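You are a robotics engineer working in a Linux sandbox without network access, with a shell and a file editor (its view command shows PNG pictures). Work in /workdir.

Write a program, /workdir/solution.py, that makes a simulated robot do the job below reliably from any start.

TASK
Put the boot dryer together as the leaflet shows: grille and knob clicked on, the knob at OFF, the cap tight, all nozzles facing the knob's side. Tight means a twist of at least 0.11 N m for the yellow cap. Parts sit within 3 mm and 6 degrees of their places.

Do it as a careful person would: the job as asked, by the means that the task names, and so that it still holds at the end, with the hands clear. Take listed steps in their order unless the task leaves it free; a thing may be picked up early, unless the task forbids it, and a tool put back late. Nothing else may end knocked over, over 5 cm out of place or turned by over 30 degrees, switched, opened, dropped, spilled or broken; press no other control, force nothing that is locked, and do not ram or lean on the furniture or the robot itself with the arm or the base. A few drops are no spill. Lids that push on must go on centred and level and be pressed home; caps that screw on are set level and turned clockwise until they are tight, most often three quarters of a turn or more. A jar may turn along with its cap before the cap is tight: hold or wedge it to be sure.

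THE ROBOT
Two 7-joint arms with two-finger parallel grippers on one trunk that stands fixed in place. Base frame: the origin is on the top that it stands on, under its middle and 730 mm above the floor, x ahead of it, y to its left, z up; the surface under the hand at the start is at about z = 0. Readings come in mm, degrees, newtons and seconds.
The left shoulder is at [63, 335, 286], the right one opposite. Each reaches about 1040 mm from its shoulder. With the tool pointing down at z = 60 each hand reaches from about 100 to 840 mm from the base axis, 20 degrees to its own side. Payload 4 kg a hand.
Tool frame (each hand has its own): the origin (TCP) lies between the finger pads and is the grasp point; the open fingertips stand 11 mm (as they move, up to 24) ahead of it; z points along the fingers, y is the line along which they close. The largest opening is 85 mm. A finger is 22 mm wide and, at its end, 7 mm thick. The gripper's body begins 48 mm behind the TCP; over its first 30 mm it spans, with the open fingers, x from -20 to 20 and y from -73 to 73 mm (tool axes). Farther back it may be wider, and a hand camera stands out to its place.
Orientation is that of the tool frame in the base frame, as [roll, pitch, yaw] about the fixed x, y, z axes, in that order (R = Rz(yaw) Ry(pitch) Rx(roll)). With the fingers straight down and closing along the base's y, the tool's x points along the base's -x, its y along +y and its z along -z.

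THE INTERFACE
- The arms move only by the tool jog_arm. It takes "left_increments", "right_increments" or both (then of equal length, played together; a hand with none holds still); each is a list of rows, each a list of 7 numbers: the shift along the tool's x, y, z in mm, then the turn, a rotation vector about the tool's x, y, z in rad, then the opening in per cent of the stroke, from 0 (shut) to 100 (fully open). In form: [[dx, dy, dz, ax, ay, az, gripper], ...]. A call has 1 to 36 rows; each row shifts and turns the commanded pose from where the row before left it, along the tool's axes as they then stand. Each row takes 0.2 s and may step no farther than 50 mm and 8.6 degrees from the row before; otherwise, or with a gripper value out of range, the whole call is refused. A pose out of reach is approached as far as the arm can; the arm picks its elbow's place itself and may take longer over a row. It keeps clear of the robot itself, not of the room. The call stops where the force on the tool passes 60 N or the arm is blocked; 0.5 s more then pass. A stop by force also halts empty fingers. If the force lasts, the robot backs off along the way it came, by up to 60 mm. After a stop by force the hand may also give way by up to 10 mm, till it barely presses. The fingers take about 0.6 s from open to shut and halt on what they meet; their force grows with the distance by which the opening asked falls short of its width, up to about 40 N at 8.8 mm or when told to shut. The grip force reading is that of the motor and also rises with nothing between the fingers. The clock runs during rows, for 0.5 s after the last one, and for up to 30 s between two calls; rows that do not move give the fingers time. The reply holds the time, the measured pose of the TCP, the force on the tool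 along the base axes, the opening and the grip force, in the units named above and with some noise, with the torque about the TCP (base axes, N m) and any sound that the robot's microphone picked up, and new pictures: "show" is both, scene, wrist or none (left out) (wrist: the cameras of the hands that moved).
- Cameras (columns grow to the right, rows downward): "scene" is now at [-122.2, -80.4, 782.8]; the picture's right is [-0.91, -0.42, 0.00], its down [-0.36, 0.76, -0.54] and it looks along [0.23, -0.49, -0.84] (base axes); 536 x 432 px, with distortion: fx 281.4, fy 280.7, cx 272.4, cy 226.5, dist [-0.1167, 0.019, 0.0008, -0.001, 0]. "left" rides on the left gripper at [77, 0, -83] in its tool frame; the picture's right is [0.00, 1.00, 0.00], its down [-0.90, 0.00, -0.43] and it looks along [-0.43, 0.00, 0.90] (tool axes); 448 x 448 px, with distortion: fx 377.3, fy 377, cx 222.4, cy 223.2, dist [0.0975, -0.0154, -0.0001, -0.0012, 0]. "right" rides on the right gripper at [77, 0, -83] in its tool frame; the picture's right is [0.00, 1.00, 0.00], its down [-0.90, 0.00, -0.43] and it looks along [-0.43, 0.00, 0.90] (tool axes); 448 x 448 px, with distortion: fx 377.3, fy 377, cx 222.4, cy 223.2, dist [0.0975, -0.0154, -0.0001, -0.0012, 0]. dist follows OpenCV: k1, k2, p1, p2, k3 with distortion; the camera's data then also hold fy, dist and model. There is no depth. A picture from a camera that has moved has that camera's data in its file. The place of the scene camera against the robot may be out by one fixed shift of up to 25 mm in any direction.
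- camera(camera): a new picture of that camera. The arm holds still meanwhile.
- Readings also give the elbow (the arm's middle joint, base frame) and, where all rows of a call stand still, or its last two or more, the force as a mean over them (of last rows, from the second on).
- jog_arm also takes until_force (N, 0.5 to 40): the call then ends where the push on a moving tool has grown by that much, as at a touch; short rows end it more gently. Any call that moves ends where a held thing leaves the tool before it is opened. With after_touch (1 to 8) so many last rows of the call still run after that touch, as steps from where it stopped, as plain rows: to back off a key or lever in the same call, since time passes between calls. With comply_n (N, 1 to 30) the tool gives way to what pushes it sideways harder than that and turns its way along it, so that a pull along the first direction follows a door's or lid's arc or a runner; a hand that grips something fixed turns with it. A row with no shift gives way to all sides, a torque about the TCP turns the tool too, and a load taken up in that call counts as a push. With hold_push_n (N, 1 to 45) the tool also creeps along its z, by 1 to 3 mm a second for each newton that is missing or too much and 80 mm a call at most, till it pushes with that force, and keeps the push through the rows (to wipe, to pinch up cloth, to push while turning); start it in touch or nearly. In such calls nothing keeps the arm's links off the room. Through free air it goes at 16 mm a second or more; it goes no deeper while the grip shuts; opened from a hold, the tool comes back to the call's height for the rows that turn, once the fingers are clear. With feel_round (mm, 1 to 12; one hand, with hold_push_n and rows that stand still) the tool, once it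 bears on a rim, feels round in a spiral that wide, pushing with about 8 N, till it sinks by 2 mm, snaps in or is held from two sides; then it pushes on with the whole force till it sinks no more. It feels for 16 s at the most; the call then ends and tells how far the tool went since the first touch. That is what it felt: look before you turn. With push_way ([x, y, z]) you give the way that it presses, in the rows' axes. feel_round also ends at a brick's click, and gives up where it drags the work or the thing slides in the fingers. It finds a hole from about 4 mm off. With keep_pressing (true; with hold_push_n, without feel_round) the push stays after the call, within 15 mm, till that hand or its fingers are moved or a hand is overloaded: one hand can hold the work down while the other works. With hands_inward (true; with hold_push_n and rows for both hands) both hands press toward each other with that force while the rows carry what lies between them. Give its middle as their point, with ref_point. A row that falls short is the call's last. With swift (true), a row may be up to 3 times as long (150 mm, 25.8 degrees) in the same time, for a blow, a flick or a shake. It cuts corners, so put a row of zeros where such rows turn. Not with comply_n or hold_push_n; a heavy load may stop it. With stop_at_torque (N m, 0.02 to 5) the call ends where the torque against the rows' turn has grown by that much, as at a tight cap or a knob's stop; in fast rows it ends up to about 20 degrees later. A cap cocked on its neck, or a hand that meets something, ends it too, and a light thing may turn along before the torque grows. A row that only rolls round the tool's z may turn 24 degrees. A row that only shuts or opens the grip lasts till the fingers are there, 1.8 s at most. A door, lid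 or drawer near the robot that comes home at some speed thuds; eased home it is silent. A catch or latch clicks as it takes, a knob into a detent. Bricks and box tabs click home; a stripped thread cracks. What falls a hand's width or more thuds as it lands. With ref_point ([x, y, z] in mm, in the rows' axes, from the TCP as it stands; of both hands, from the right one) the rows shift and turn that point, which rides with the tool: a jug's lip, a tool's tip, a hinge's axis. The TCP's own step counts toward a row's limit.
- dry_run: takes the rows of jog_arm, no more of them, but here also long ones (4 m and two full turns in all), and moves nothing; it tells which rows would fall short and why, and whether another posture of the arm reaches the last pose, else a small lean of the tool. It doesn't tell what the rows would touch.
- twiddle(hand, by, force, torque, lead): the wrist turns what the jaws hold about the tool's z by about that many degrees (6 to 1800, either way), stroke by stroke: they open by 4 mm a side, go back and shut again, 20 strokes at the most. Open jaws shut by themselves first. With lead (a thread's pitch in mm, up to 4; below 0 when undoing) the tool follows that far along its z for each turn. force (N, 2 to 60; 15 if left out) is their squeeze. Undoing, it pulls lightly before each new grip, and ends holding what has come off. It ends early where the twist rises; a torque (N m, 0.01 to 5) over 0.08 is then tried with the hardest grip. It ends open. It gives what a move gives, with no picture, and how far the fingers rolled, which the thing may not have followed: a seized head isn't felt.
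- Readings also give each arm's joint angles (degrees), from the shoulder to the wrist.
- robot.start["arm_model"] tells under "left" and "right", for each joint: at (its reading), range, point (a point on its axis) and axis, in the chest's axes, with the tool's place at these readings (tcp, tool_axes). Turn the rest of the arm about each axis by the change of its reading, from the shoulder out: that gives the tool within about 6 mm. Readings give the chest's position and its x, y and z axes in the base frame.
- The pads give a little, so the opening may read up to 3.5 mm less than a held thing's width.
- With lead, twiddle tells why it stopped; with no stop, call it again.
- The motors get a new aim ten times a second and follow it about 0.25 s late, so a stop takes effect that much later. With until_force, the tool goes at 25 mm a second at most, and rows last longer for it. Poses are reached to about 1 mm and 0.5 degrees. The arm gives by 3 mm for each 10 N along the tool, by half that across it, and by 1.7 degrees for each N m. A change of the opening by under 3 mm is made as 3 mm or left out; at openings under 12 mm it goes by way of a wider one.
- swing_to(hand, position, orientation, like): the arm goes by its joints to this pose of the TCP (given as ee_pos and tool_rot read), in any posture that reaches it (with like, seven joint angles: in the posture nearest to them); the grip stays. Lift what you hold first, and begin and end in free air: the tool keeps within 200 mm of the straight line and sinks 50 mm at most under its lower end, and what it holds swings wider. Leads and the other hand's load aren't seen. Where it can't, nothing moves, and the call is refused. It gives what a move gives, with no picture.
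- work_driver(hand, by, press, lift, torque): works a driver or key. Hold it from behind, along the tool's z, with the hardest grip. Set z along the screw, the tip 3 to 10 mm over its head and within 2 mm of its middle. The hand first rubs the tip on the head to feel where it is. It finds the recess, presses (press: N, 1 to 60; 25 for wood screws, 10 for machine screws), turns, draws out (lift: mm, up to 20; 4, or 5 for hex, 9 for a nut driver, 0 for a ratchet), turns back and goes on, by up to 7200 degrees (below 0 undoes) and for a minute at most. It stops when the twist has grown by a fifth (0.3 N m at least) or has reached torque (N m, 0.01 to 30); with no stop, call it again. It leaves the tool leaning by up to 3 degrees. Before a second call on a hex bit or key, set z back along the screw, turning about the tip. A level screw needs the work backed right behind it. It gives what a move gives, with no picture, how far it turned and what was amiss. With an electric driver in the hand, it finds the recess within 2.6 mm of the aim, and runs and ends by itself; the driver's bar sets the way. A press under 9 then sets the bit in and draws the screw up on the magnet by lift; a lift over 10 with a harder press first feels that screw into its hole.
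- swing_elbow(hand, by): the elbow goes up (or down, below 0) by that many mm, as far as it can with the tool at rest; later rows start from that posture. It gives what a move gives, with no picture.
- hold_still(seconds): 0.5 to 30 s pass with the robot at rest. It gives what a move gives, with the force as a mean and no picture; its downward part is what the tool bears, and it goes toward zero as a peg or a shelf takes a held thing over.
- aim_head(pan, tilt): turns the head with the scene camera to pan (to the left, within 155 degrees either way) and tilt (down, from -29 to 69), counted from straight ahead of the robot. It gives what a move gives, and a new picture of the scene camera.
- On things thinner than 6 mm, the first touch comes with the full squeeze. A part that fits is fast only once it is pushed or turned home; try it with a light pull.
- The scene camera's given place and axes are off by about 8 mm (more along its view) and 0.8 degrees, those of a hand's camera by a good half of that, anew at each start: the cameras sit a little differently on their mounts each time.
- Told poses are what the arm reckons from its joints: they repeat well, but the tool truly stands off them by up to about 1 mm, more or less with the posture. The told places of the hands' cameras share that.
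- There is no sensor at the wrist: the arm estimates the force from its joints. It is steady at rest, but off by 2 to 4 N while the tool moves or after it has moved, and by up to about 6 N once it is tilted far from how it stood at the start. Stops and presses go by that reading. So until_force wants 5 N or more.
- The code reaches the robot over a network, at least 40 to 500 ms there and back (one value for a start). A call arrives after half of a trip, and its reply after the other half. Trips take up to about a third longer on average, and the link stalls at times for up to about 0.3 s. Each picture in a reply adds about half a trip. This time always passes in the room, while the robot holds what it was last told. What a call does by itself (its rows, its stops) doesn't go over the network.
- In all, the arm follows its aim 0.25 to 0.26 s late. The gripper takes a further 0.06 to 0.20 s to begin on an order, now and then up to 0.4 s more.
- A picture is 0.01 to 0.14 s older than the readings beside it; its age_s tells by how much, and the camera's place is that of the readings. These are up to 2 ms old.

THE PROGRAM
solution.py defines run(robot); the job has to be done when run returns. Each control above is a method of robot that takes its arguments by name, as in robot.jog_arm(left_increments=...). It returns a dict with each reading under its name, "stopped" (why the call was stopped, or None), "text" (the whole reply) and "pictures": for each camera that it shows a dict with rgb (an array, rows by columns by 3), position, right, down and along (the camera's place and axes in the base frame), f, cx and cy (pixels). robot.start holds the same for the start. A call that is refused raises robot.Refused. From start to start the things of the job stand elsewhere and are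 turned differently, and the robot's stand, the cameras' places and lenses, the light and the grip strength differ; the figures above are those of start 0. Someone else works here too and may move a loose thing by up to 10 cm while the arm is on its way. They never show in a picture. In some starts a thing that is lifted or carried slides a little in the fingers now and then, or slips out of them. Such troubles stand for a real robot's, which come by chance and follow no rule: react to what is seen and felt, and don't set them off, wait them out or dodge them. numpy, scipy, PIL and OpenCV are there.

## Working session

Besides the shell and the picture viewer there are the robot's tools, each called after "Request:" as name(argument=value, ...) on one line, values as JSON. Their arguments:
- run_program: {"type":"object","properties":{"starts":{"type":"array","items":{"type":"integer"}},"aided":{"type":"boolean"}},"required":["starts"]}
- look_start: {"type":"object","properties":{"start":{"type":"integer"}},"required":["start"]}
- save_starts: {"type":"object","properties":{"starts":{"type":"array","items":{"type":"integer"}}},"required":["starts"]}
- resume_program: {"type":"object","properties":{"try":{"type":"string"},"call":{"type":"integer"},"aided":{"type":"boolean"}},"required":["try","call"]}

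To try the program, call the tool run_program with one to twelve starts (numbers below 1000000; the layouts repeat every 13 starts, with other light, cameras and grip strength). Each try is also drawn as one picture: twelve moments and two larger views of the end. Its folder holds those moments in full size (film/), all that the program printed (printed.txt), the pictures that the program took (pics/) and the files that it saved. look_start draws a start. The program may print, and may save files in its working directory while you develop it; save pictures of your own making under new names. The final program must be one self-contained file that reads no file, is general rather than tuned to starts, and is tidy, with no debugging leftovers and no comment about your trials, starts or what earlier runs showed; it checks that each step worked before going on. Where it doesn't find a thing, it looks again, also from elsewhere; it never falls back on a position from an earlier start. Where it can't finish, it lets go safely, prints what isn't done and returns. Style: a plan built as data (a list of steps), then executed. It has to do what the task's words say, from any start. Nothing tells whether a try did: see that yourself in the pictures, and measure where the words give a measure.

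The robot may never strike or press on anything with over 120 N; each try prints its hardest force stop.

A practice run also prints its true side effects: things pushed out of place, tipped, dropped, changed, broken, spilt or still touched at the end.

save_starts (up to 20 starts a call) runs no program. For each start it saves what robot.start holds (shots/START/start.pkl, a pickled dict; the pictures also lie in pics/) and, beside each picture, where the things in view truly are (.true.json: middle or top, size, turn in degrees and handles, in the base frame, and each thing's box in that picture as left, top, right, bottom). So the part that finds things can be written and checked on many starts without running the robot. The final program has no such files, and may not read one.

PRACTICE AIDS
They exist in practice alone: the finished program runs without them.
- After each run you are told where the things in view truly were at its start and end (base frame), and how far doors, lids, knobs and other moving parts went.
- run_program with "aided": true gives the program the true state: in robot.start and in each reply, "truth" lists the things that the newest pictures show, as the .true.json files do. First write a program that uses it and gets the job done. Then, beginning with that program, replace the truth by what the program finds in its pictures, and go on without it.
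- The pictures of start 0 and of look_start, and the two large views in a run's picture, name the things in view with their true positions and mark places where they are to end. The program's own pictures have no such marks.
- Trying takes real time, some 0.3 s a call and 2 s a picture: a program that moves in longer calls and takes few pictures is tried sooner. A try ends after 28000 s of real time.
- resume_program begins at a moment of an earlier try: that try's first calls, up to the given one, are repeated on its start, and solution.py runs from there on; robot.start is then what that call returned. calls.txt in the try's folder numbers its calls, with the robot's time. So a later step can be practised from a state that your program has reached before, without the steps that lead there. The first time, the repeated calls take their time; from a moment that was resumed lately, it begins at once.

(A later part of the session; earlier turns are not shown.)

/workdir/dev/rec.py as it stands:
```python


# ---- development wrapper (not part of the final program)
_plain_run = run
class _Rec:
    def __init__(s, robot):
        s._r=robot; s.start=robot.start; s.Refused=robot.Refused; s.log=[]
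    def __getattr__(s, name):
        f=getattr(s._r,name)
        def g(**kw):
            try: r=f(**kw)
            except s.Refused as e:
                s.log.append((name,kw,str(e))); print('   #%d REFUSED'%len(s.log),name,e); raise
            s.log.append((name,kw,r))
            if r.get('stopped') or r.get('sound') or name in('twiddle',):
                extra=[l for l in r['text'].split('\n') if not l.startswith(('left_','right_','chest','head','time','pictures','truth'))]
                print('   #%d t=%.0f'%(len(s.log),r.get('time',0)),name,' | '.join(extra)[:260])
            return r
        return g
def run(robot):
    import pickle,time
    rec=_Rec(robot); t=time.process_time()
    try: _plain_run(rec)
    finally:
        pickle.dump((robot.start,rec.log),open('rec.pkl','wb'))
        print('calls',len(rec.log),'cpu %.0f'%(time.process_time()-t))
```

```bash
cd /workdir; sed -i "s/('left_','right_','chest'/('left_','right_','right joints allow','chest'/" dev/rec.py; sed -e 's/right joints allow[^|]*|//' -e 's/the force on the tool changed by as much as was asked.*/FORCE/' runs/010_start1/printed.txt | head -75 | cut -c1-230
```

```text
housing [ 211.9 -504.7    0.5   -0.    -0.    -3.2] mount [-3.3  1.7  5.8  2.2  0.7  0.7] (np.float64(0.823165027169376), 1697)
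filter [ 336. -796.    0.    0.    0.  -16.] [ 336.1 -794.4   -0.    -0.     0.   -15.9] (np.float64(0.9208184861968983), 54)
gripped z 30.2 w 46.7 F [-0.7 -0.3 -1.2] T [-0.06, -0.13, -0.04] None
goal z 94.7
   #36 t=94 jog_arm  stopped in row 18 (right hand): FORCE
touch z 86.7 w 46.7 F [ 0.2 -0.8  0.8] T [-0.12, 0.07, -0.01] None
   truth [([245.0, -597.0, 51.0], 87.0, 0, [43.0, 58.0])]
grille [ 385. -686.    0.    0.    0.  -16.] [ 384.7 -687.    -0.     0.    -0.   -16. ] (np.float64(0.6392005068237095), 96)
gripped z 35.1 w 12.2 F [ 0.1 -0.1 -1.8] T [-0.12, 0.03, -0.08] None
goal z 99.6
   #59 t=129 jog_arm  stopped in row 13 (right hand): FORCE
touch z 100.2 w 12.2 F [-0.1  0.6  0. ] T [-0.24, 0.03, 0.02] None
push z 100.1 w 12.2 F [-0.4  0.5  1.9] T [-0.18, -0.03, 0.09] None
push z 100.1 w 12.2 F [-0.5  1.3  9.2] T [-0.12, -0.08, 0.01] None
push z 100.1 w 12.2 F [-2.   3.5 21.4] T [-0.03, 0.01, 0.15] None
push z 100.0 w 12.2 F [-3.4  6.1 35.8] T [-0.09, 0.17, 0.08] None
back z 99.9 w 12.2 F [-2.8  5.1 28.8] T [-0.15, 0.14, 0.16] None
pull z 99.9 w 12.2 F [-2.1  4.3 24. ] T [-0.15, 0.09, 0.12] None
   truth [([244.0, -596.0, 77.0], 87.0, 0, [65.0, 88.0])]
capsule [ 420. -315.    0.    0.    0.   26.] [ 419.  -314.3    0.     0.    -0.    26. ] (np.float64(0.8187168087997808), 40)
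gripped z 52.3 w 21.8 F [ 0.9 -1.   0.7] T [-0.04, 0.24, -0.01] None
goal z 128.5
   #88 t=176 jog_arm  stopped in row 24 (right hand): FORCE
touch z 100.2 w 21.8 F [-0.3  0.   1.5] T [-0.01, -0.02, 0.16] None
   truth [([251.0, -492.0, 64.0], 114.0, 0, [43.0, 85.0])]
cap [ 275. -136.    0.    0.    0.  -10.] [ 274.4 -135.     0.    -0.    -0.   -10. ] (np.float64(0.8708441302779074), 44)
gripped z 29.6 w 38.4 F [ 0.  -0.9 -0.2] T [0.03, 0.06, 0.01] None
goal z 106.5
   #111 t=220 jog_arm  stopped in row 16 (right hand): FORCE
touch z 105.4 w 38.4 F [-1.8  0.2  0.9] T [-0.05, -0.12, 0.13] None
turn 24 z 100.9 w 38.4 F [-2.4 -1.6  0.2] T [-0.19, -0.04, 0.04] None
turn 48 z 100.7 w 38.4 F [-2.1 -0.8  7.8] T [0.05, -0.17, -0.03] None
   #114 t=225 jog_arm  stopped in row 4 (right hand): the torque grew by the amount asked; the commanded pose is now the measured one
turn 72 z 100.5 w 38.4 F [-0.5 -1.2  1. ] T [0.03, -0.02, 0.13] None
   #115 t=281 twiddle fingers rolled: 661.0 | strokes: 6 | stopped: the twist at the wrist rose to the torque asked for
twiddled z 94.4 w 57.3 F [ 0.8 -1.  -0.6] T [0.16, 0.25, 0.0] None
   truth [([252.0, -492.0, 78.0], 120.0, 0, [66.0, 91.0])]
knob [ 353. -100.    0.    0.    0.   39.] [352.  -99.7   0.   -0.    0.   37.6] (np.float64(0.8979585133926298), 50)
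gripped z 28.3 w 33.6 F [-1.5  1.1 -0.6] T [0.03, -0.16, 0.07] None
goal z 104.8
   #138 t=323 jog_arm  stopped in row 18 (right hand): FORCE
touch z 104.0 w 33.6 F [-0.1 -1.7 -0.9] T [0.11, -0.04, 0.09] None
push z 104.0 w 33.6 F [-0.6 -1.8  2.3] T [0.15, -0.05, 0.08] None
push z 104.0 w 33.6 F [-2.9 -0.8 12.3] T [0.25, -0.05, 0.07] None
push z 103.2 w 33.6 F [-5.6 -0.7 26.5] T [-0.1, 0.02, 0.19] None
push z 93.2 w 33.3 F [-0.4  1.4 13.4] T [-0.2, -0.25, 0.06] None
push z 90.7 w 33.3 F [-4.   2.8 28.2] T [0.01, 0.14, 0.12] None
push z 88.4 w 33.3 F [-7.4  2.8 35.1] T [0.21, -0.02, 0.06] None
   truth [([256.0, -402.0, 75.0], 82.0, 0, [66.0, 84.0])]
duct [ 217. -731.    6.    0.    0.    5.] [ 216.6 -730.3    6.    -0.    -0.     5. ] (np.float64(0.8520828202897782), 96)
gripped z 92.1 w 34.9 F [ 0.8 -2.   0.1] T [0.05, 0.02, -0.01] None
goal z 128.6
   #167 t=375 jog_arm  stopped in row 22 (right hand): FORCE
touch z 131.0 w 34.9 F [ 1.  -1.  -0.4] T [-0.04, -0.03, 0.12] None
   #168 t=377 jog_arm  stopped in row 4 (right hand): FORCE
push z 131.0 w 34.9 F [ 0.5 -2.   0.9] T [0.1, -0.02, 0.1] None
   truth [([165.0, -547.0, 90.0], 86.0, 0, [45.0, 135.0])]
shoe nozzle [ 165. -159.    6.    0.    0.   19.] [ 164.8 -159.8    6.     0.    -0.    22.6] (np.float64(0.433628666129526), 57)
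gripped z 94.0 w 33.6 F [-0.3 -1.6  0.5] T [0.22, -0.08, 0.06] None
goal z 198.5
   #194 t=422 jog_arm  stopped in row 18 (right hand): FORCE
touch z 202.9 w 33.6 F [ 1.  -1.7 -0.8] T [0.19, 0.01, -0.03] None
   #195 t=424 jog_arm  stopped in row 4 (right hand): FORCE
push z 202.9 w 33.6 F [-0.6 -0.6  0.5] T [0.13, -0.27, 0.03] None
   truth [([165.0, -547.0, 168.0], 87.0, 0, [115.0, 221.0])]
calls 198 cpu 3
```

View /workdir/runs/010_start1/film.png

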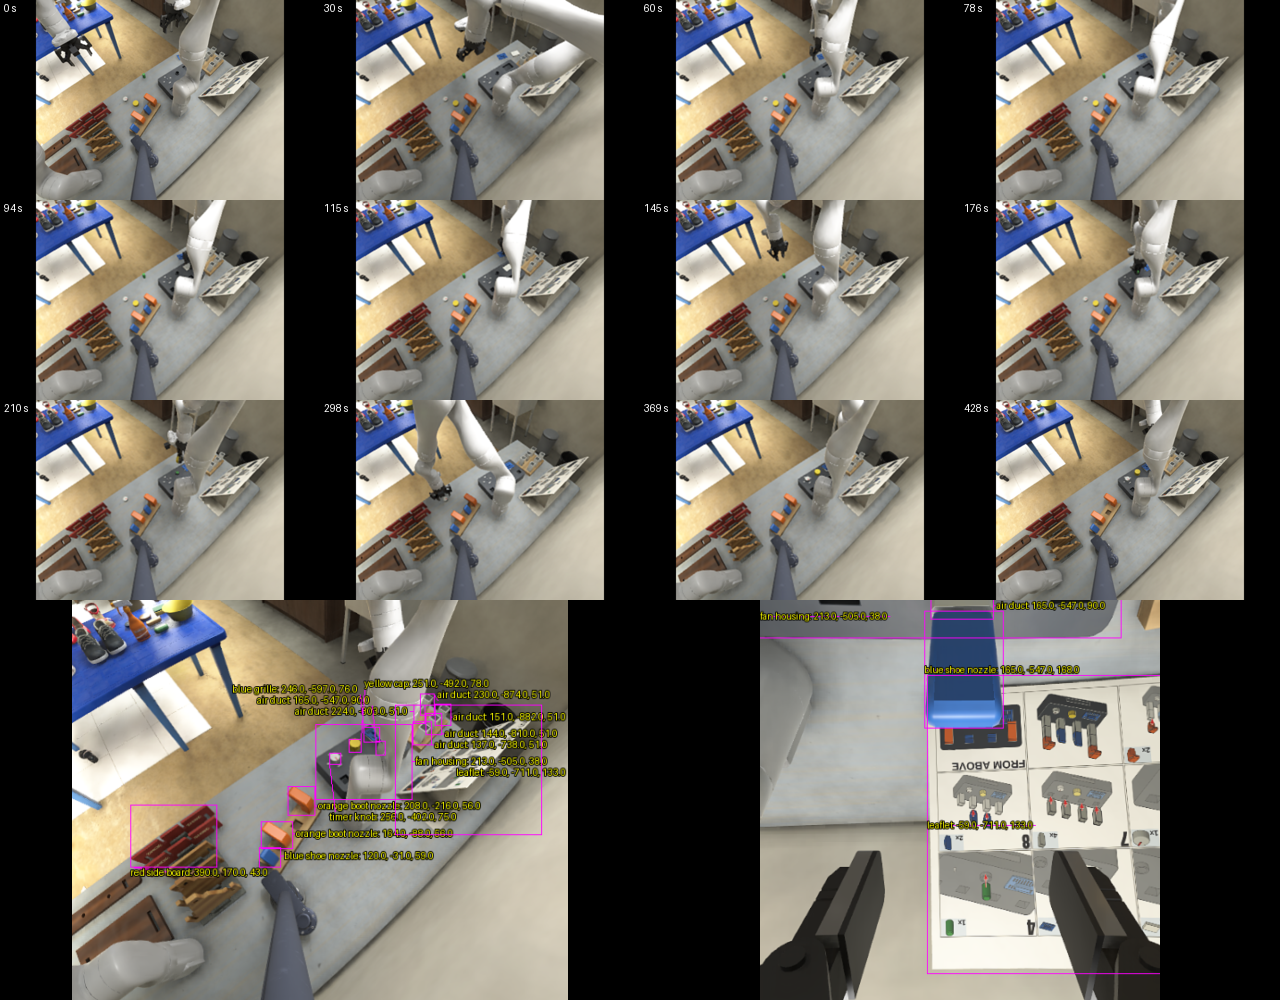

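```bash
cd /workdir && ls -la . src dev runs && cat src/10_geometry.py src/20_kit.py
```

```text
.:
total 72
drwxr-xr-x  9 agent agent  4096 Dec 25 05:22 .
drwxr-xr-x 22 root  root   4096 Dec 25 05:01 ..
drwxr-xr-x  2 agent agent  4096 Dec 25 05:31 dev
drwxr-xr-x  2 agent agent  4096 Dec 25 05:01 pics
drwxr-xr-x 11 agent agent  4096 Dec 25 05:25 runs
drwxr-xr-x 15 agent agent  4096 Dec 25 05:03 shots
-rw-r--r--  1 agent agent 31693 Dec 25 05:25 solution.py
drwxr-xr-x  2 agent agent  4096 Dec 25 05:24 src
drwxr-xr-x  3 agent agent  4096 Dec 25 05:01 start0
drwxr-xr-x  2 agent agent  4096 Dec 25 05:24 tmp

dev:
total 56
drwxr-xr-x 2 agent agent 4096 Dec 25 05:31 .
drwxr-xr-x 9 agent agent 4096 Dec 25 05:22 ..
-rw-r--r-- 1 agent agent 4157 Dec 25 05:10 base.py
-rw-r--r-- 1 agent agent  438 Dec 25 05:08 crop.py
-rw-r--r-- 1 agent agent  818 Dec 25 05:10 e1.py
-rw-r--r-- 1 agent agent 2121 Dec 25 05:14 e2.py
-rw-r--r-- 1 agent agent 1214 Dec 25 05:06 kin.py
-rw-r--r-- 1 agent agent 1251 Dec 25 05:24 lib.py
-rw-r--r-- 1 agent agent  452 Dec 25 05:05 mont.py
-rw-r--r-- 1 agent agent 1093 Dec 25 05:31 rec.py
-rw-r--r-- 1 agent agent 3677 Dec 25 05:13 vis0.py
-rw-r--r-- 1 agent agent 3583 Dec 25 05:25 x1.py
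-rw-r--r-- 1 agent agent 1707 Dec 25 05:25 x_common.py

runs:
total 44
drwxr-xr-x 11 agent agent 4096 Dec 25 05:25 .
drwxr-xr-x  9 agent agent 4096 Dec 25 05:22 ..
drwxr-xr-x  3 agent agent 4096 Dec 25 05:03 002_start1
drwxr-xr-x  4 agent agent 4096 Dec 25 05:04 003_start0
drwxr-xr-x  4 agent agent 4096 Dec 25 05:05 004_start0
drwxr-xr-x  4 agent agent 4096 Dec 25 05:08 005_start0
drwxr-xr-x  4 agent agent 4096 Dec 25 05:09 006_start0
drwxr-xr-x  4 agent agent 4096 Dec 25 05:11 007_start0
drwxr-xr-x  4 agent agent 4096 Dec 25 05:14 008_start0
drwxr-xr-x  4 agent agent 4096 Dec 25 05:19 009_start0
drwxr-xr-x  4 agent agent 4096 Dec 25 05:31 010_start1

src:
total 36
drwxr-xr-x 2 agent agent 4096 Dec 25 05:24 .
drwxr-xr-x 9 agent agent 4096 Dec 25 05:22 ..
-rw-r--r-- 1 agent agent 7721 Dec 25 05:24 10_geometry.py
-rw-r--r-- 1 agent agent 3419 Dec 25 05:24 20_kit.py
-rw-r--r-- 1 agent agent 7482 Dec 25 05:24 30_camera.py
-rw-r--r-- 1 agent agent 6709 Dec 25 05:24 50_arm.py
"""Assembles the boot dryer with the right arm, guided by its hand camera.

Every part is modelled as a few convex solids. The models are matched to the edges in the
pictures (to find parts, to see how they sit in the fingers and to check that they are seated)
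and serve as obstacles for planning grasps and paths. Lengths are in mm, poses are 4 x 4 matrices.
"""
import itertools
from dataclasses import dataclass, field

import cv2
import numpy as np
from scipy.ndimage import gaussian_filter1d
from scipy.spatial import ConvexHull
from scipy.spatial.transform import Rotation

# ---------------------------------------------------------------- poses

X, Y, Z = np.eye(3)
inv = np.linalg.inv
norm = np.linalg.norm


def frame(rotation=np.eye(3), position=(0, 0, 0)):
    pose = np.eye(4)
    pose[:3, :3], pose[:3, 3] = rotation, position
    return pose


def shift(x, y, z):
    return frame(position=(x, y, z))


def turn(axis, degrees):
    return frame(cv2.Rodrigues(np.radians(degrees) * np.asarray(axis, float))[0])


def nudge(step):
    """The pose for a shift (mm) followed by a rotation vector (degrees)."""
    return frame(turn(step[3:], 1)[:3, :3], step[:3])


def apply(pose, points):
    return points @ pose[:3, :3].T + pose[:3, 3]


def rotation_vector(pose):
    return Rotation.from_matrix(pose[:3, :3]).as_rotvec()


def gap(a, b):
    """Distance and angle (degrees) between two poses."""
    cosine = (np.sum(a[:3, :3] * b[:3, :3]) - 1) / 2
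    return norm(a[:3, 3] - b[:3, 3]), np.degrees(np.arccos(np.clip(cosine, -1, 1)))


def angle(a, b):
    return np.degrees(np.arccos(np.clip(a @ b / norm(a) / norm(b), -1, 1)))


def between(a, b, step, degrees):
    """Evenly spaced poses on the straight way from a (left out) to b."""
    distance, swing = gap(a, b)
    count = int(max(1, np.ceil(distance / step), np.ceil(swing / degrees)))
    axis = rotation_vector(inv(a) @ b)
    return [frame(a[:3, :3] @ cv2.Rodrigues(axis * t)[0], a[:3, 3] + t * (b[:3, 3] - a[:3, 3]))
            for t in np.arange(1, count + 1) / count]


def raised(pose, height):
    return shift(0, 0, height) @ pose


def pointing_down(position, yaw=0, tilt=0):
    """Tool pose with the camera on the side `yaw`; `tilt` leans the wrist to that side."""
    return shift(*position) @ turn(Z, yaw) @ turn(Y, tilt) @ turn(X, 180)


# ---------------------------------------------------------------- shapes

def box(x, y, z):
    return np.array(list(itertools.product(x, y, z)), float)


def square(*levels):
    """Corners of a square post; each level is (height, half width, corner bevel)."""
    return np.array([(sx * a, sy * b, z) for z, half, bevel in levels
                     for a, b in ((half, half - bevel), (half - bevel, half))
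                     for sx in (-1, 1) for sy in (-1, 1)], float)


def ring(radius, z, centre=(0, 0), sides=24):
    angles = np.arange(sides) * 2 * np.pi / sides
    radius = radius * 2 / (1 + np.cos(np.pi / sides))
    return np.c_[centre[0] + radius * np.cos(angles), centre[1] + radius * np.sin(angles), np.full(sides, z)]


def round_post(*levels, centre=(0, 0)):
    """Corners of a round post; each level is (height, radius)."""
    return np.vstack([ring(radius, z, centre) for z, radius in levels])


def rectangle(x, y, z, length, width):
    return np.array([(x + a * length / 2, y + b * width / 2, z) for a, b in ((-1, -1), (1, -1), (1, 1), (-1, 1))])


def slab(profile, half, bevel):
    """A convex x-z profile (anticlockwise) drawn out along y, with bevelled edges."""
    profile = np.array(profile, float)
    ahead = np.roll(profile, -1, 0) - profile
    ahead /= norm(ahead, axis=1, keepdims=True)
    behind = -np.roll(ahead, 1, 0)
    sine = np.abs(ahead[:, 0] * behind[:, 1] - ahead[:, 1] * behind[:, 0])[:, None]
    inner = profile + bevel * (ahead + behind) / sine
    normals = np.c_[ahead[:, 1], -ahead[:, 0]]
    layers = [(inner, half), (inner + bevel * normals, half - bevel),
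              (inner + bevel * np.roll(normals, 1, 0), half - bevel)]
    return np.array([(x, side * y, z) for points, y in layers for x, z in points for side in (-1, 1)])


def along(a, b, spacing):
    count = max(1, round(norm(b - a) / spacing))
    return a + (np.arange(count)[:, None] + 0.5) / count * (b - a)


class Shape:
    """A union of convex solids, with sample points along their edges and along marks on top."""

    def __init__(self, solids, marks=(), spacing=6):
        self.solids, self.corners = solids, np.vstack(solids)
        low, high = self.corners.min(0), self.corners.max(0)
        self.centre = (low + high) / 2
        self.radius = norm(self.corners - self.centre, axis=1).max()
        hulls = [ConvexHull(corners) for corners in solids]
        self.faces = [np.unique(hull.equations.round(4), axis=0) for hull in hulls]
        rows = [row for index, hull in enumerate(hulls) for row in self._edge_rows(hull, index, spacing)]
        for outline in marks:
            for a, b in zip(outline, np.roll(outline, -1, 0)):
                rows += [(point, (b - a) / norm(b - a), Z, Z, True) for point in along(a, b, spacing)]
        self.points, self.tangents, self.left, self.right, self.sharp = map(np.array, zip(*rows))
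        self.skin = np.vstack([self._skin(hull, 1.5 * spacing) for hull in hulls])

    def _edge_rows(self, hull, index, spacing):
        others = self.faces[:index] + self.faces[index + 1:]
        for i, neighbours in enumerate(hull.neighbors):
            for corner, j in enumerate(neighbours):
                left, right = hull.equations[i, :3], hull.equations[j, :3]
                if j < i or left @ right > 0.9999:
                    continue
                a, b = hull.points[np.delete(hull.simplices[i], corner)]
                for point in along(a, b, spacing):
                    if all((faces[:, :3] @ point + faces[:, 3]).max() > 0.2 for faces in others):
                        yield point, (b - a) / norm(b - a), left, right, left @ right < 0.3

    @staticmethod
    def _skin(hull, spacing):
        """The corners, and points spread over the surface."""
        points = []
        for a, b, c in hull.points[hull.simplices]:
            n = int(max(norm(a - b), norm(b - c), norm(c - a)) / spacing) + 1
            points += [a + (b - a) * i / n + (c - a) * j / n for i in range(n + 1) for j in range(n + 1 - i)]
        points = np.array(points)
        keep = np.unique((points / spacing).round(), axis=0, return_index=True)[1]
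        return np.vstack([hull.points[hull.vertices], points[keep]])

    def distance(self, points):
        """Roughly how far points lie outside the shape (below 0: inside)."""
        return np.min([(points @ faces[:, :3].T + faces[:, 3]).max(1) for faces in self.faces], 0)

    def hides(self, points, eye, margin=-0.15):
        """Which points the shape, grown by a margin, hides from the eye."""
        hidden = np.zeros(len(points), bool)
        for faces in self.faces:
            near = points @ faces[:, :3].T + faces[:, 3] - margin
            far = faces[:, :3] @ eye + faces[:, 3] - margin
            with np.errstate(divide="ignore", invalid="ignore"):
                crossing = near / (near - far)
            enter = np.where(near > 0, np.where(far > 0, 2, crossing), 0).max(1)
            leave = np.where((far > 0) & (near <= 0), crossing, 1).min(1)
            hidden |= enter < leave
        return hidden

    def showing(self, eye):
        """Which edge samples lie on the outline, or on a sharp edge that faces the eye."""
        left = eye @ self.left.T > np.sum(self.points * self.left, 1)
        right = eye @ self.right.T > np.sum(self.points * self.right, 1)
        return (left != right) | (left & self.sharp)


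# ---------------------------------------------------------------- the kit
# A part's frame has its origin in the middle of its foot, z up and x toward the knob's side.

DECK = 64
SPIGOT = 22
DUCT_RISE = 68
SOCKETS = [(-45, y) for y in (-125, -45, 45, 125)]
RECESS, NECK, SHAFT = (38, -90), (38, 15), (38, 105)
SPIGOT_SOLID = square((0, 11.5, 0), (6, 14, 0), (SPIGOT + 2, 14, 0))


@dataclass(eq=False)
class Kind:
    """A sort of part. `holds` lists (point, closing axis, width, cost) where it may be gripped."""
    name: str
    colour: str
    solids: list
    marks: list = field(default_factory=list)
    holds: list = field(default_factory=list)
    symmetry: int = 1

    def __post_init__(self):
        self.shape = Shape(self.solids, self.marks, 5)
        self.rough = Shape(self.solids, self.marks, 14)


HOUSING = Kind(
    "housing", "dark",
    [np.vstack([ring(15, z, (x, y), 16) for x in (-70, 70) for y in (-145, 145) for z in (0, DECK)]),
     round_post((DECK - 2, 15.2), (75.5, 15.2), centre=NECK)],
    [rectangle(x, y, DECK, 29.3, 29.3) for x, y in SOCKETS]
    + [rectangle(*RECESS, DECK, 51, 73.2), ring(11.6, 75.5, NECK, 16)])
FILTER = Kind("filter", "white", [slab([(-23.5, 0), (23.5, 0), (23.5, 15), (-23.5, 15)], 34.5, 1)], symmetry=2)
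GRILLE = Kind(
    "grille", "blue",
    [box((-29, 29), (-40, 40), (6, 9)), box((-24.5, 24.5), (-35.5, 35.5), (0, 7)),
     slab([(-6, 7), (6, 7), (6, 23), (-6, 23)], 21, 1.5)], symmetry=2)
CAPSULE = Kind("capsule", "green", [round_post((0, 9), (2, 11), (40, 11), (42, 9))], symmetry=0)
CAP = Kind("cap", "yellow", [round_post((0, 19.3), (25, 19.3))], symmetry=0)
KNOB = Kind("knob", "white", [round_post((0, 16.7), (17.5, 16.7))], [rectangle(-9.5, 0, 18, 15, 3)])
DUCT = Kind("duct", "grey", [square((SPIGOT, 17.3, 2), (90, 17.3, 2)), SPIGOT_SOLID],
            [rectangle(0, 0, 90, 29.3, 29.3)], symmetry=4)
SHOE = Kind("shoe nozzle", "blue",
            [slab([(-17, SPIGOT), (17, SPIGOT), (17, 106), (5, 106), (-17, 50)], 17, 2), SPIGOT_SOLID])
BOOT = Kind("boot nozzle", "orange",
            [slab([(-17, SPIGOT), (17, SPIGOT), (17, 66), (-17, 66)], 17, 2),
             slab([(-17, 58), (17, 58), (63, 84), (55, 101), (-2, 88), (-17, 70)], 17, 2), SPIGOT_SOLID])


# ---------------------------------------------------------------- the gripper

def fingertip(width):
    """How far the fingertips stand ahead of the TCP at an opening."""
    return 57 * np.sqrt(1 - ((width / 2 - 5) / 57) ** 2) - 32.8


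GRIPPERS = {}


def gripper(width):
    """The hand with its fingers, camera and wrist as a shape in the tool frame."""
    width = round(width)
    if width not in GRIPPERS:
        inner, tip = width / 2, fingertip(width)
        finger = [box((-11, 11), (inner, inner + 6), (tip - 38, tip)),
                  box((-11, 11), (inner + 1, inner + 12), (tip - 40, tip - 12)),
                  np.array([(x, y, z) for x in (-19, 19) for y, z in (
                      (inner + 1, tip - 41), (inner + 15, tip - 37), (inner + 31, tip - 50),
                      (min(inner + 42, 73), -75), (10, -75))])]
        GRIPPERS[width] = Shape(
            finger + [corners * (1, -1, 1) for corners in finger]
            + [box((-20, 20), (-36, 36), (-85, -50)), round_post((-85, 38), (-140, 47), (-340, 47)),
               box((35, 102), (-16, 16), (-125, -84)), box((30, 85), (-48, 48), (-185, -135))], spacing=7)
    return GRIPPERS[width]
```

```bash
cd /workdir && cat src/30_camera.py src/50_arm.py
```

```text
# ---------------------------------------------------------------- pictures

class View:
    """A picture of the hand camera, with the tool's pose and opening at that moment."""

    def __init__(self, picture, tool, width, mount):
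        self.lens, self.tool, self.width = picture, tool, width
        self.rgb = picture["rgb"]
        self.size = np.array(self.rgb.shape[1::-1])
        self.image = np.sqrt(self.rgb.astype(np.float32) + 4)
        axes = Rotation.from_matrix(np.c_[picture["right"], picture["down"], picture["along"]]).as_matrix()
        self.told = frame(axes, picture["position"])
        self.maps = {}
        self.remount(mount)

    def remount(self, mount):
        """Applies the camera's measured offset from its told place."""
        self.pose = self.told @ mount
        self.eye = self.pose[:3, 3]
        blind = np.zeros(self.rgb.shape[:2], np.uint8)
        for corners in gripper(self.width).solids[:6]:
            outline = self.project(apply(self.tool, corners)).round().astype(np.int32)
            cv2.fillConvexPoly(blind, cv2.convexHull(outline), 1)
        blind[[0, -1]] = blind[:, [0, -1]] = 1
        self.blind = cv2.dilate(blind, np.ones((7, 7), np.uint8)) > 0

    def project(self, points):
        local = (points - self.eye) @ self.pose[:3, :3]
        depth = np.maximum(local[..., 2], 1)
        x, y = local[..., 0] / depth, local[..., 1] / depth
        k1, k2, p1, p2, k3 = self.lens["dist"]
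        r = np.minimum(x * x + y * y, 2)
        gain = 1 + r * (k1 + r * (k2 + r * k3))
        u = self.lens["f"] * (x * gain + 2 * p1 * x * y + p2 * (r + 2 * x * x)) + self.lens["cx"]
        v = self.lens["fy"] * (y * gain + p1 * (r + 2 * y * y) + 2 * p2 * x * y) + self.lens["cy"]
        return np.stack([u, v], -1)

    def cells(self, pixels):
        """Row and column indices of pixels; those outside fall on the blind border."""
        index = np.clip(pixels + 0.5, 0, self.size - 1).astype(int)
        return index[..., 1], index[..., 0]

    def clear(self, points, obstacles=()):
        """Which points are in the picture, and behind neither the fingers nor an obstacle."""
        seen = ~self.blind[self.cells(self.project(points))]
        for shape, pose in obstacles:
            back = inv(pose)
            seen[seen] = ~shape.hides(apply(back, points[seen]), apply(back, self.eye), 1.0)
        return seen

    def nearest_edges(self, pixels, directions, reach):
        """Signed distance to the best edge across each direction, and that edge's strength."""
        normals = np.c_[-directions[:, 1], directions[:, 0]]
        steps = np.arange(-reach - 2, reach + 2.01, 0.5)
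        grid = (pixels[:, None, None] + steps[:, None, None] * normals[:, None, None]
                + np.array([-1.5, 0, 1.5])[:, None] * directions[:, None, None])
        grid = grid.astype(np.float32).reshape(len(pixels), -1, 2)
        profile = cv2.remap(self.image, grid, None, cv2.INTER_LINEAR, borderMode=cv2.BORDER_REPLICATE)
        profile = profile.reshape(len(pixels), len(steps), 3, 3).mean(2)
        slope = 2 * norm(gaussian_filter1d(profile, 1.3, axis=1, order=1), axis=2)
        middle, offsets = slope[:, 1:-1], steps[1:-1]
        peaks = (middle >= slope[:, :-2]) & (middle > slope[:, 2:]) & (np.abs(offsets) <= reach)
        merit = peaks * middle / (middle + 0.5) * np.exp(-(offsets / reach) ** 2)
        best, rows = merit.argmax(1) + 1, np.arange(len(pixels))
        before, top, after = (slope[rows, best + k] for k in (-1, 0, 1))
        fine = 0.25 * (before - after) / np.minimum(before - 2 * top + after, -1e-9)
        found = merit.max(1) > 0
        return np.where(found, steps[best] + fine, reach), found * np.clip((top - 0.12) / 0.25, 0, 1)

    def match(self, shape, pose, reach, obstacles=()):
        """Visible edge points of a shape, with the pixel gradient, miss and strength of each."""
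        eye = apply(inv(pose), self.eye)
        index = np.flatnonzero(shape.showing(eye))
        index = index[~shape.hides(shape.points[index], eye)]
        index = index[self.clear(apply(pose, shape.points[index]), obstacles)]
        points = apply(pose, shape.points[index])
        if not len(points):
            return points, points, np.zeros(0), np.zeros(0)
        pixels = self.project(points)
        slopes = self.project(points[:, None] + np.eye(3)) - pixels[:, None]
        directions = np.einsum("nk,nkp->np", shape.tangents[index] @ pose[:3, :3].T, slopes)
        directions /= norm(directions, axis=1, keepdims=True) + 1e-9
        gradient = slopes[..., 1] * directions[:, :1] - slopes[..., 0] * directions[:, 1:]
        return (points, gradient, *self.nearest_edges(pixels, directions, reach))


def leverage(points, gradient, axes):
    """Pixels by which edge points move per mm and degree of a nudge in the frame `axes`."""
    torque = np.cross(points - axes[:3, 3], gradient)
    return np.c_[gradient @ axes[:3, :3], np.radians(torque) @ axes[:3, :3]]


def robust_step(jacobian, miss, strength, slack, travelled, reach):
    """Least squares step that discounts outliers; `slack` is the prior spread of each unknown."""
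    step, stiffness = np.zeros(len(slack)), 0.3 / np.maximum(slack, 1e-4) ** 2
    for scale in np.geomspace(reach, 0.25 * reach, 5):
        weighted = jacobian.T * strength / (1 + ((miss - jacobian @ step) / scale) ** 2) ** 2
        step = np.linalg.solve(weighted @ jacobian + np.diag(stiffness), weighted @ miss - stiffness * travelled)
    return step


def support(shape, pose, views, obstacles=()):
    """The share of a shape's visible edge points that lie on edges in the pictures, and their number."""
    matches = [view.match(shape, pose, 2, obstacles) for view in views]
    hits = np.concatenate([strength * np.exp(-(miss / 1.3) ** 2) for _, _, miss, strength in matches])
    return hits.sum() / max(len(hits), 12), len(hits)


def fit(shape, pose, views, slack, axes=None, reaches=(6, 4, 3, 2), obstacles=()):
    """Moves a shape onto the edges in the pictures, within `slack` along and about `axes`."""
    axes = shift(*apply(pose, shape.centre)) if axes is None else axes
    travelled, start = np.zeros(6), inv(axes) @ pose
    for reach in reaches:
        points, gradient, miss, strength = map(
            np.concatenate, zip(*(view.match(shape, pose, reach, obstacles) for view in views)))
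        jacobian = leverage(points, gradient, axes @ shift(*travelled[:3]))
        travelled = travelled + robust_step(jacobian, miss, strength, np.array(slack, float), travelled, reach)
        pose = axes @ nudge(travelled) @ start
    return pose


def calibrate(views, housing, mount):
    """Fits the camera's offset on the hand and the housing's pose together."""
    slack = np.array([8, 8, 12, 1, 1, 1, 30, 30, 1, 0, 0, 10.0])
    for reach in (10, 8, 6, 4, 3, 2, 2):
        rows = []
        for view in views:
            points, gradient, miss, strength = view.match(HOUSING.shape, housing, reach)
            rows.append((np.c_[-leverage(points, gradient, view.pose), leverage(points, gradient, housing)],
                         miss, strength))
        travelled = np.r_[mount[:3, 3], np.degrees(rotation_vector(mount)), 0, 0, housing[2, 3], 0, 0, 0]
        step = robust_step(*map(np.concatenate, zip(*rows)), slack, travelled, reach)
        mount, housing = mount @ nudge(step[:6]), housing @ nudge(step[6:])
        for view in views:
            view.remount(mount)
    return housing, mount


# ---------------------------------------------------------------- the arm

class Arm:
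    """Kinematics of one arm, from the model in the start readings."""

    def __init__(self, start, side):
        model = start["arm_model"][side]
        chest = frame(np.array(start["chest axes"]).T, start["chest position"])
        self.rest = np.array(model["at"])
        self.low, self.high = np.array(model["range"]).T
        self.joints = apply(chest, np.array(model["point"]))
        self.axes = np.array(model["axis"]) @ chest[:3, :3].T
        self.axes /= norm(self.axes, axis=1, keepdims=True)
        self.tool = chest @ frame(Rotation.from_matrix(np.array(model["tool_axes"]).T).as_matrix(), model["tcp"])
        self.shoulder = np.r_[self.joints[0, :2], self.joints[1, 2]]
        self.upper = norm(self.joints[3] - self.joints[1])
        self.fore = norm(self.joints[5] - self.joints[3])
        self.hand = norm(self.tool[:3, 3] - self.joints[5])

    def forward(self, angles):
        """The tool's pose, the joints' places and their axes at these joint angles."""
        turns = Rotation.from_rotvec(self.axes * np.radians(angles - self.rest)[:, None]).as_matrix()
        rotation, offset, joints, axes = np.eye(3), np.zeros(3), np.empty((7, 3)), np.empty((7, 3))
        for i in range(7):
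            joints[i], axes[i] = rotation @ self.joints[i] + offset, rotation @ self.axes[i]
            rotation = rotation @ turns[i]
            offset = joints[i] - rotation @ self.joints[i]
        return frame(rotation, offset) @ self.tool, joints, axes

    def track(self, angles, pose, moving=np.ones(7), rounds=4):
        """Joint angles for a pose by least motion, as the robot picks them; None if out of reach."""
        for _ in range(rounds + 1):
            tool, joints, axes = self.forward(angles)
            error = np.r_[(pose[:3, 3] - tool[:3, 3]) / 1000, tool[:3, :3] @ rotation_vector(inv(tool) @ pose)]
            if norm(error) < 1e-3:
                return angles
            jacobian = np.r_[np.cross(axes, tool[:3, 3] - joints).T / 1000, axes.T] * moving
            step = np.degrees(jacobian.T @ np.linalg.solve(jacobian @ jacobian.T + 1e-5 * np.eye(6), error))
            angles = angles + step * min(1, 25 / np.abs(step).max())
        return None

    def room(self, angles):
        """Degrees left to the nearest joint limit; a nearly straight elbow counts as a limit."""
        return min((angles - self.low).min(), (self.high - angles).min(), angles[3] - 10)

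    def posture(self, pose, swivel=0):
        """Elbow-up joint angles of the right arm for a pose, or None."""
        wrist = pose[:3, 3] - self.hand * pose[:3, 2] - self.shoulder
        span = norm(wrist)
        cosine = (span ** 2 - self.upper ** 2 - self.fore ** 2) / (2 * self.upper * self.fore)
        if not -0.85 < cosine < 0.995:
            return None
        bend = np.arccos(cosine)
        heading = np.degrees(np.arctan2(wrist[1], wrist[0]))
        lean = np.arccos(wrist[2] / span) - np.arctan2(self.fore * np.sin(bend), self.upper + self.fore * cosine)
        local = turn(Y, -np.degrees(lean + bend)) @ turn(Z, -heading) @ pose @ turn(Z, 180)
        sideways = np.degrees(np.arctan2(local[1, 2], local[0, 2]))
        pitch = np.degrees(np.arccos(np.clip(local[2, 2], -1, 1)))
        roll = turn(Y, -pitch) @ turn(Z, -sideways) @ local
        seed = np.array([heading, np.degrees(lean), 0, np.degrees(bend), -sideways, pitch,
                         -np.degrees(np.arctan2(roll[1, 0], roll[0, 0]))])
        seed[[0, 2]] += swivel * np.array([np.cos(lean), 1])
        angles = self.track(seed, pose, np.array([1, 1, 0, 1, 1, 1, 1]), 12)
        return None if angles is None else (angles + 180) % 360 - 180

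    def follow(self, angles, poses):
        """Joint angles along a path of poses, or None where a joint would run out."""
        trail, least = [], min(2.0, self.room(angles) - 0.5)
        for pose in poses:
            angles = self.track(angles, pose)
            if angles is None or self.room(angles) < least:
                return None
            trail.append(angles)
        return trail


class Hand:
    """Sends one hand's moves to the robot and keeps its latest readings."""

    def __init__(self, robot, side):
        self.robot, self.side = robot, side
        self.arm = Arm(robot.start, side)
        self.opening = 85.0
        self.mount = np.eye(4)
        self.read(robot.start)

    def read(self, reply):
        self.reply = reply
        rotation = Rotation.from_euler("xyz", reply[self.side + "_tool_rot"], degrees=True).as_matrix()
        self.pose = frame(rotation, reply[self.side + "_ee_pos"])
        self.angles = np.array(reply[self.side + "_joint angles"], float)
        self.width = reply[self.side + "_gripper_width"]
        self.force = np.array(reply[self.side + "_ft_force"], float)
        return reply["stopped"]

    def call(self, control, **arguments):
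        return self.read(getattr(self.robot, control)(**arguments))

    def jog(self, poses, **options):
        """Moves through poses, one a row; returns why the robot stopped, or None."""
        steps = [inv(a) @ b for a, b in zip([self.pose] + poses, poses)]
        rows = [[*map(float, step[:3, 3]), *map(float, rotation_vector(step)), float(self.opening / 0.85)]
                for step in steps]
        for first in range(0, len(rows), 36):
            stopped = self.call("jog_arm", **{self.side + "_increments": rows[first:first + 36]}, **options)
            if stopped:
                return stopped
        return None

    def go(self, pose, step=35, degrees=7, **options):
        return self.jog(between(self.pose, pose, step, degrees), **options)

    def settle(self, pose, tolerance=0.4):
        """Goes to a pose close by and trims off what the arm falls short."""
        for _ in range(3):
            distance, swing = gap(self.pose, pose)
            if distance < tolerance and swing < 0.3:
                break
            stopped = self.jog(between(self.pose, pose, 10, 4) + [pose])
            if stopped:
                return stopped
        return None

    def grip(self, opening):
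        self.opening = float(np.clip(opening, 0, 85))
        self.jog([self.pose] * 2)

    def swing(self, pose, angles):
        orientation = Rotation.from_matrix(pose[:3, :3]).as_euler("xyz", degrees=True)
        return self.call("swing_to", hand=self.side, position=pose[:3, 3].tolist(),
                         orientation=orientation.tolist(), like=angles.tolist())

    def look(self):
        self.jog([self.pose], show="wrist")
        return View(self.reply["pictures"][self.side], self.pose, self.width, self.mount)
```

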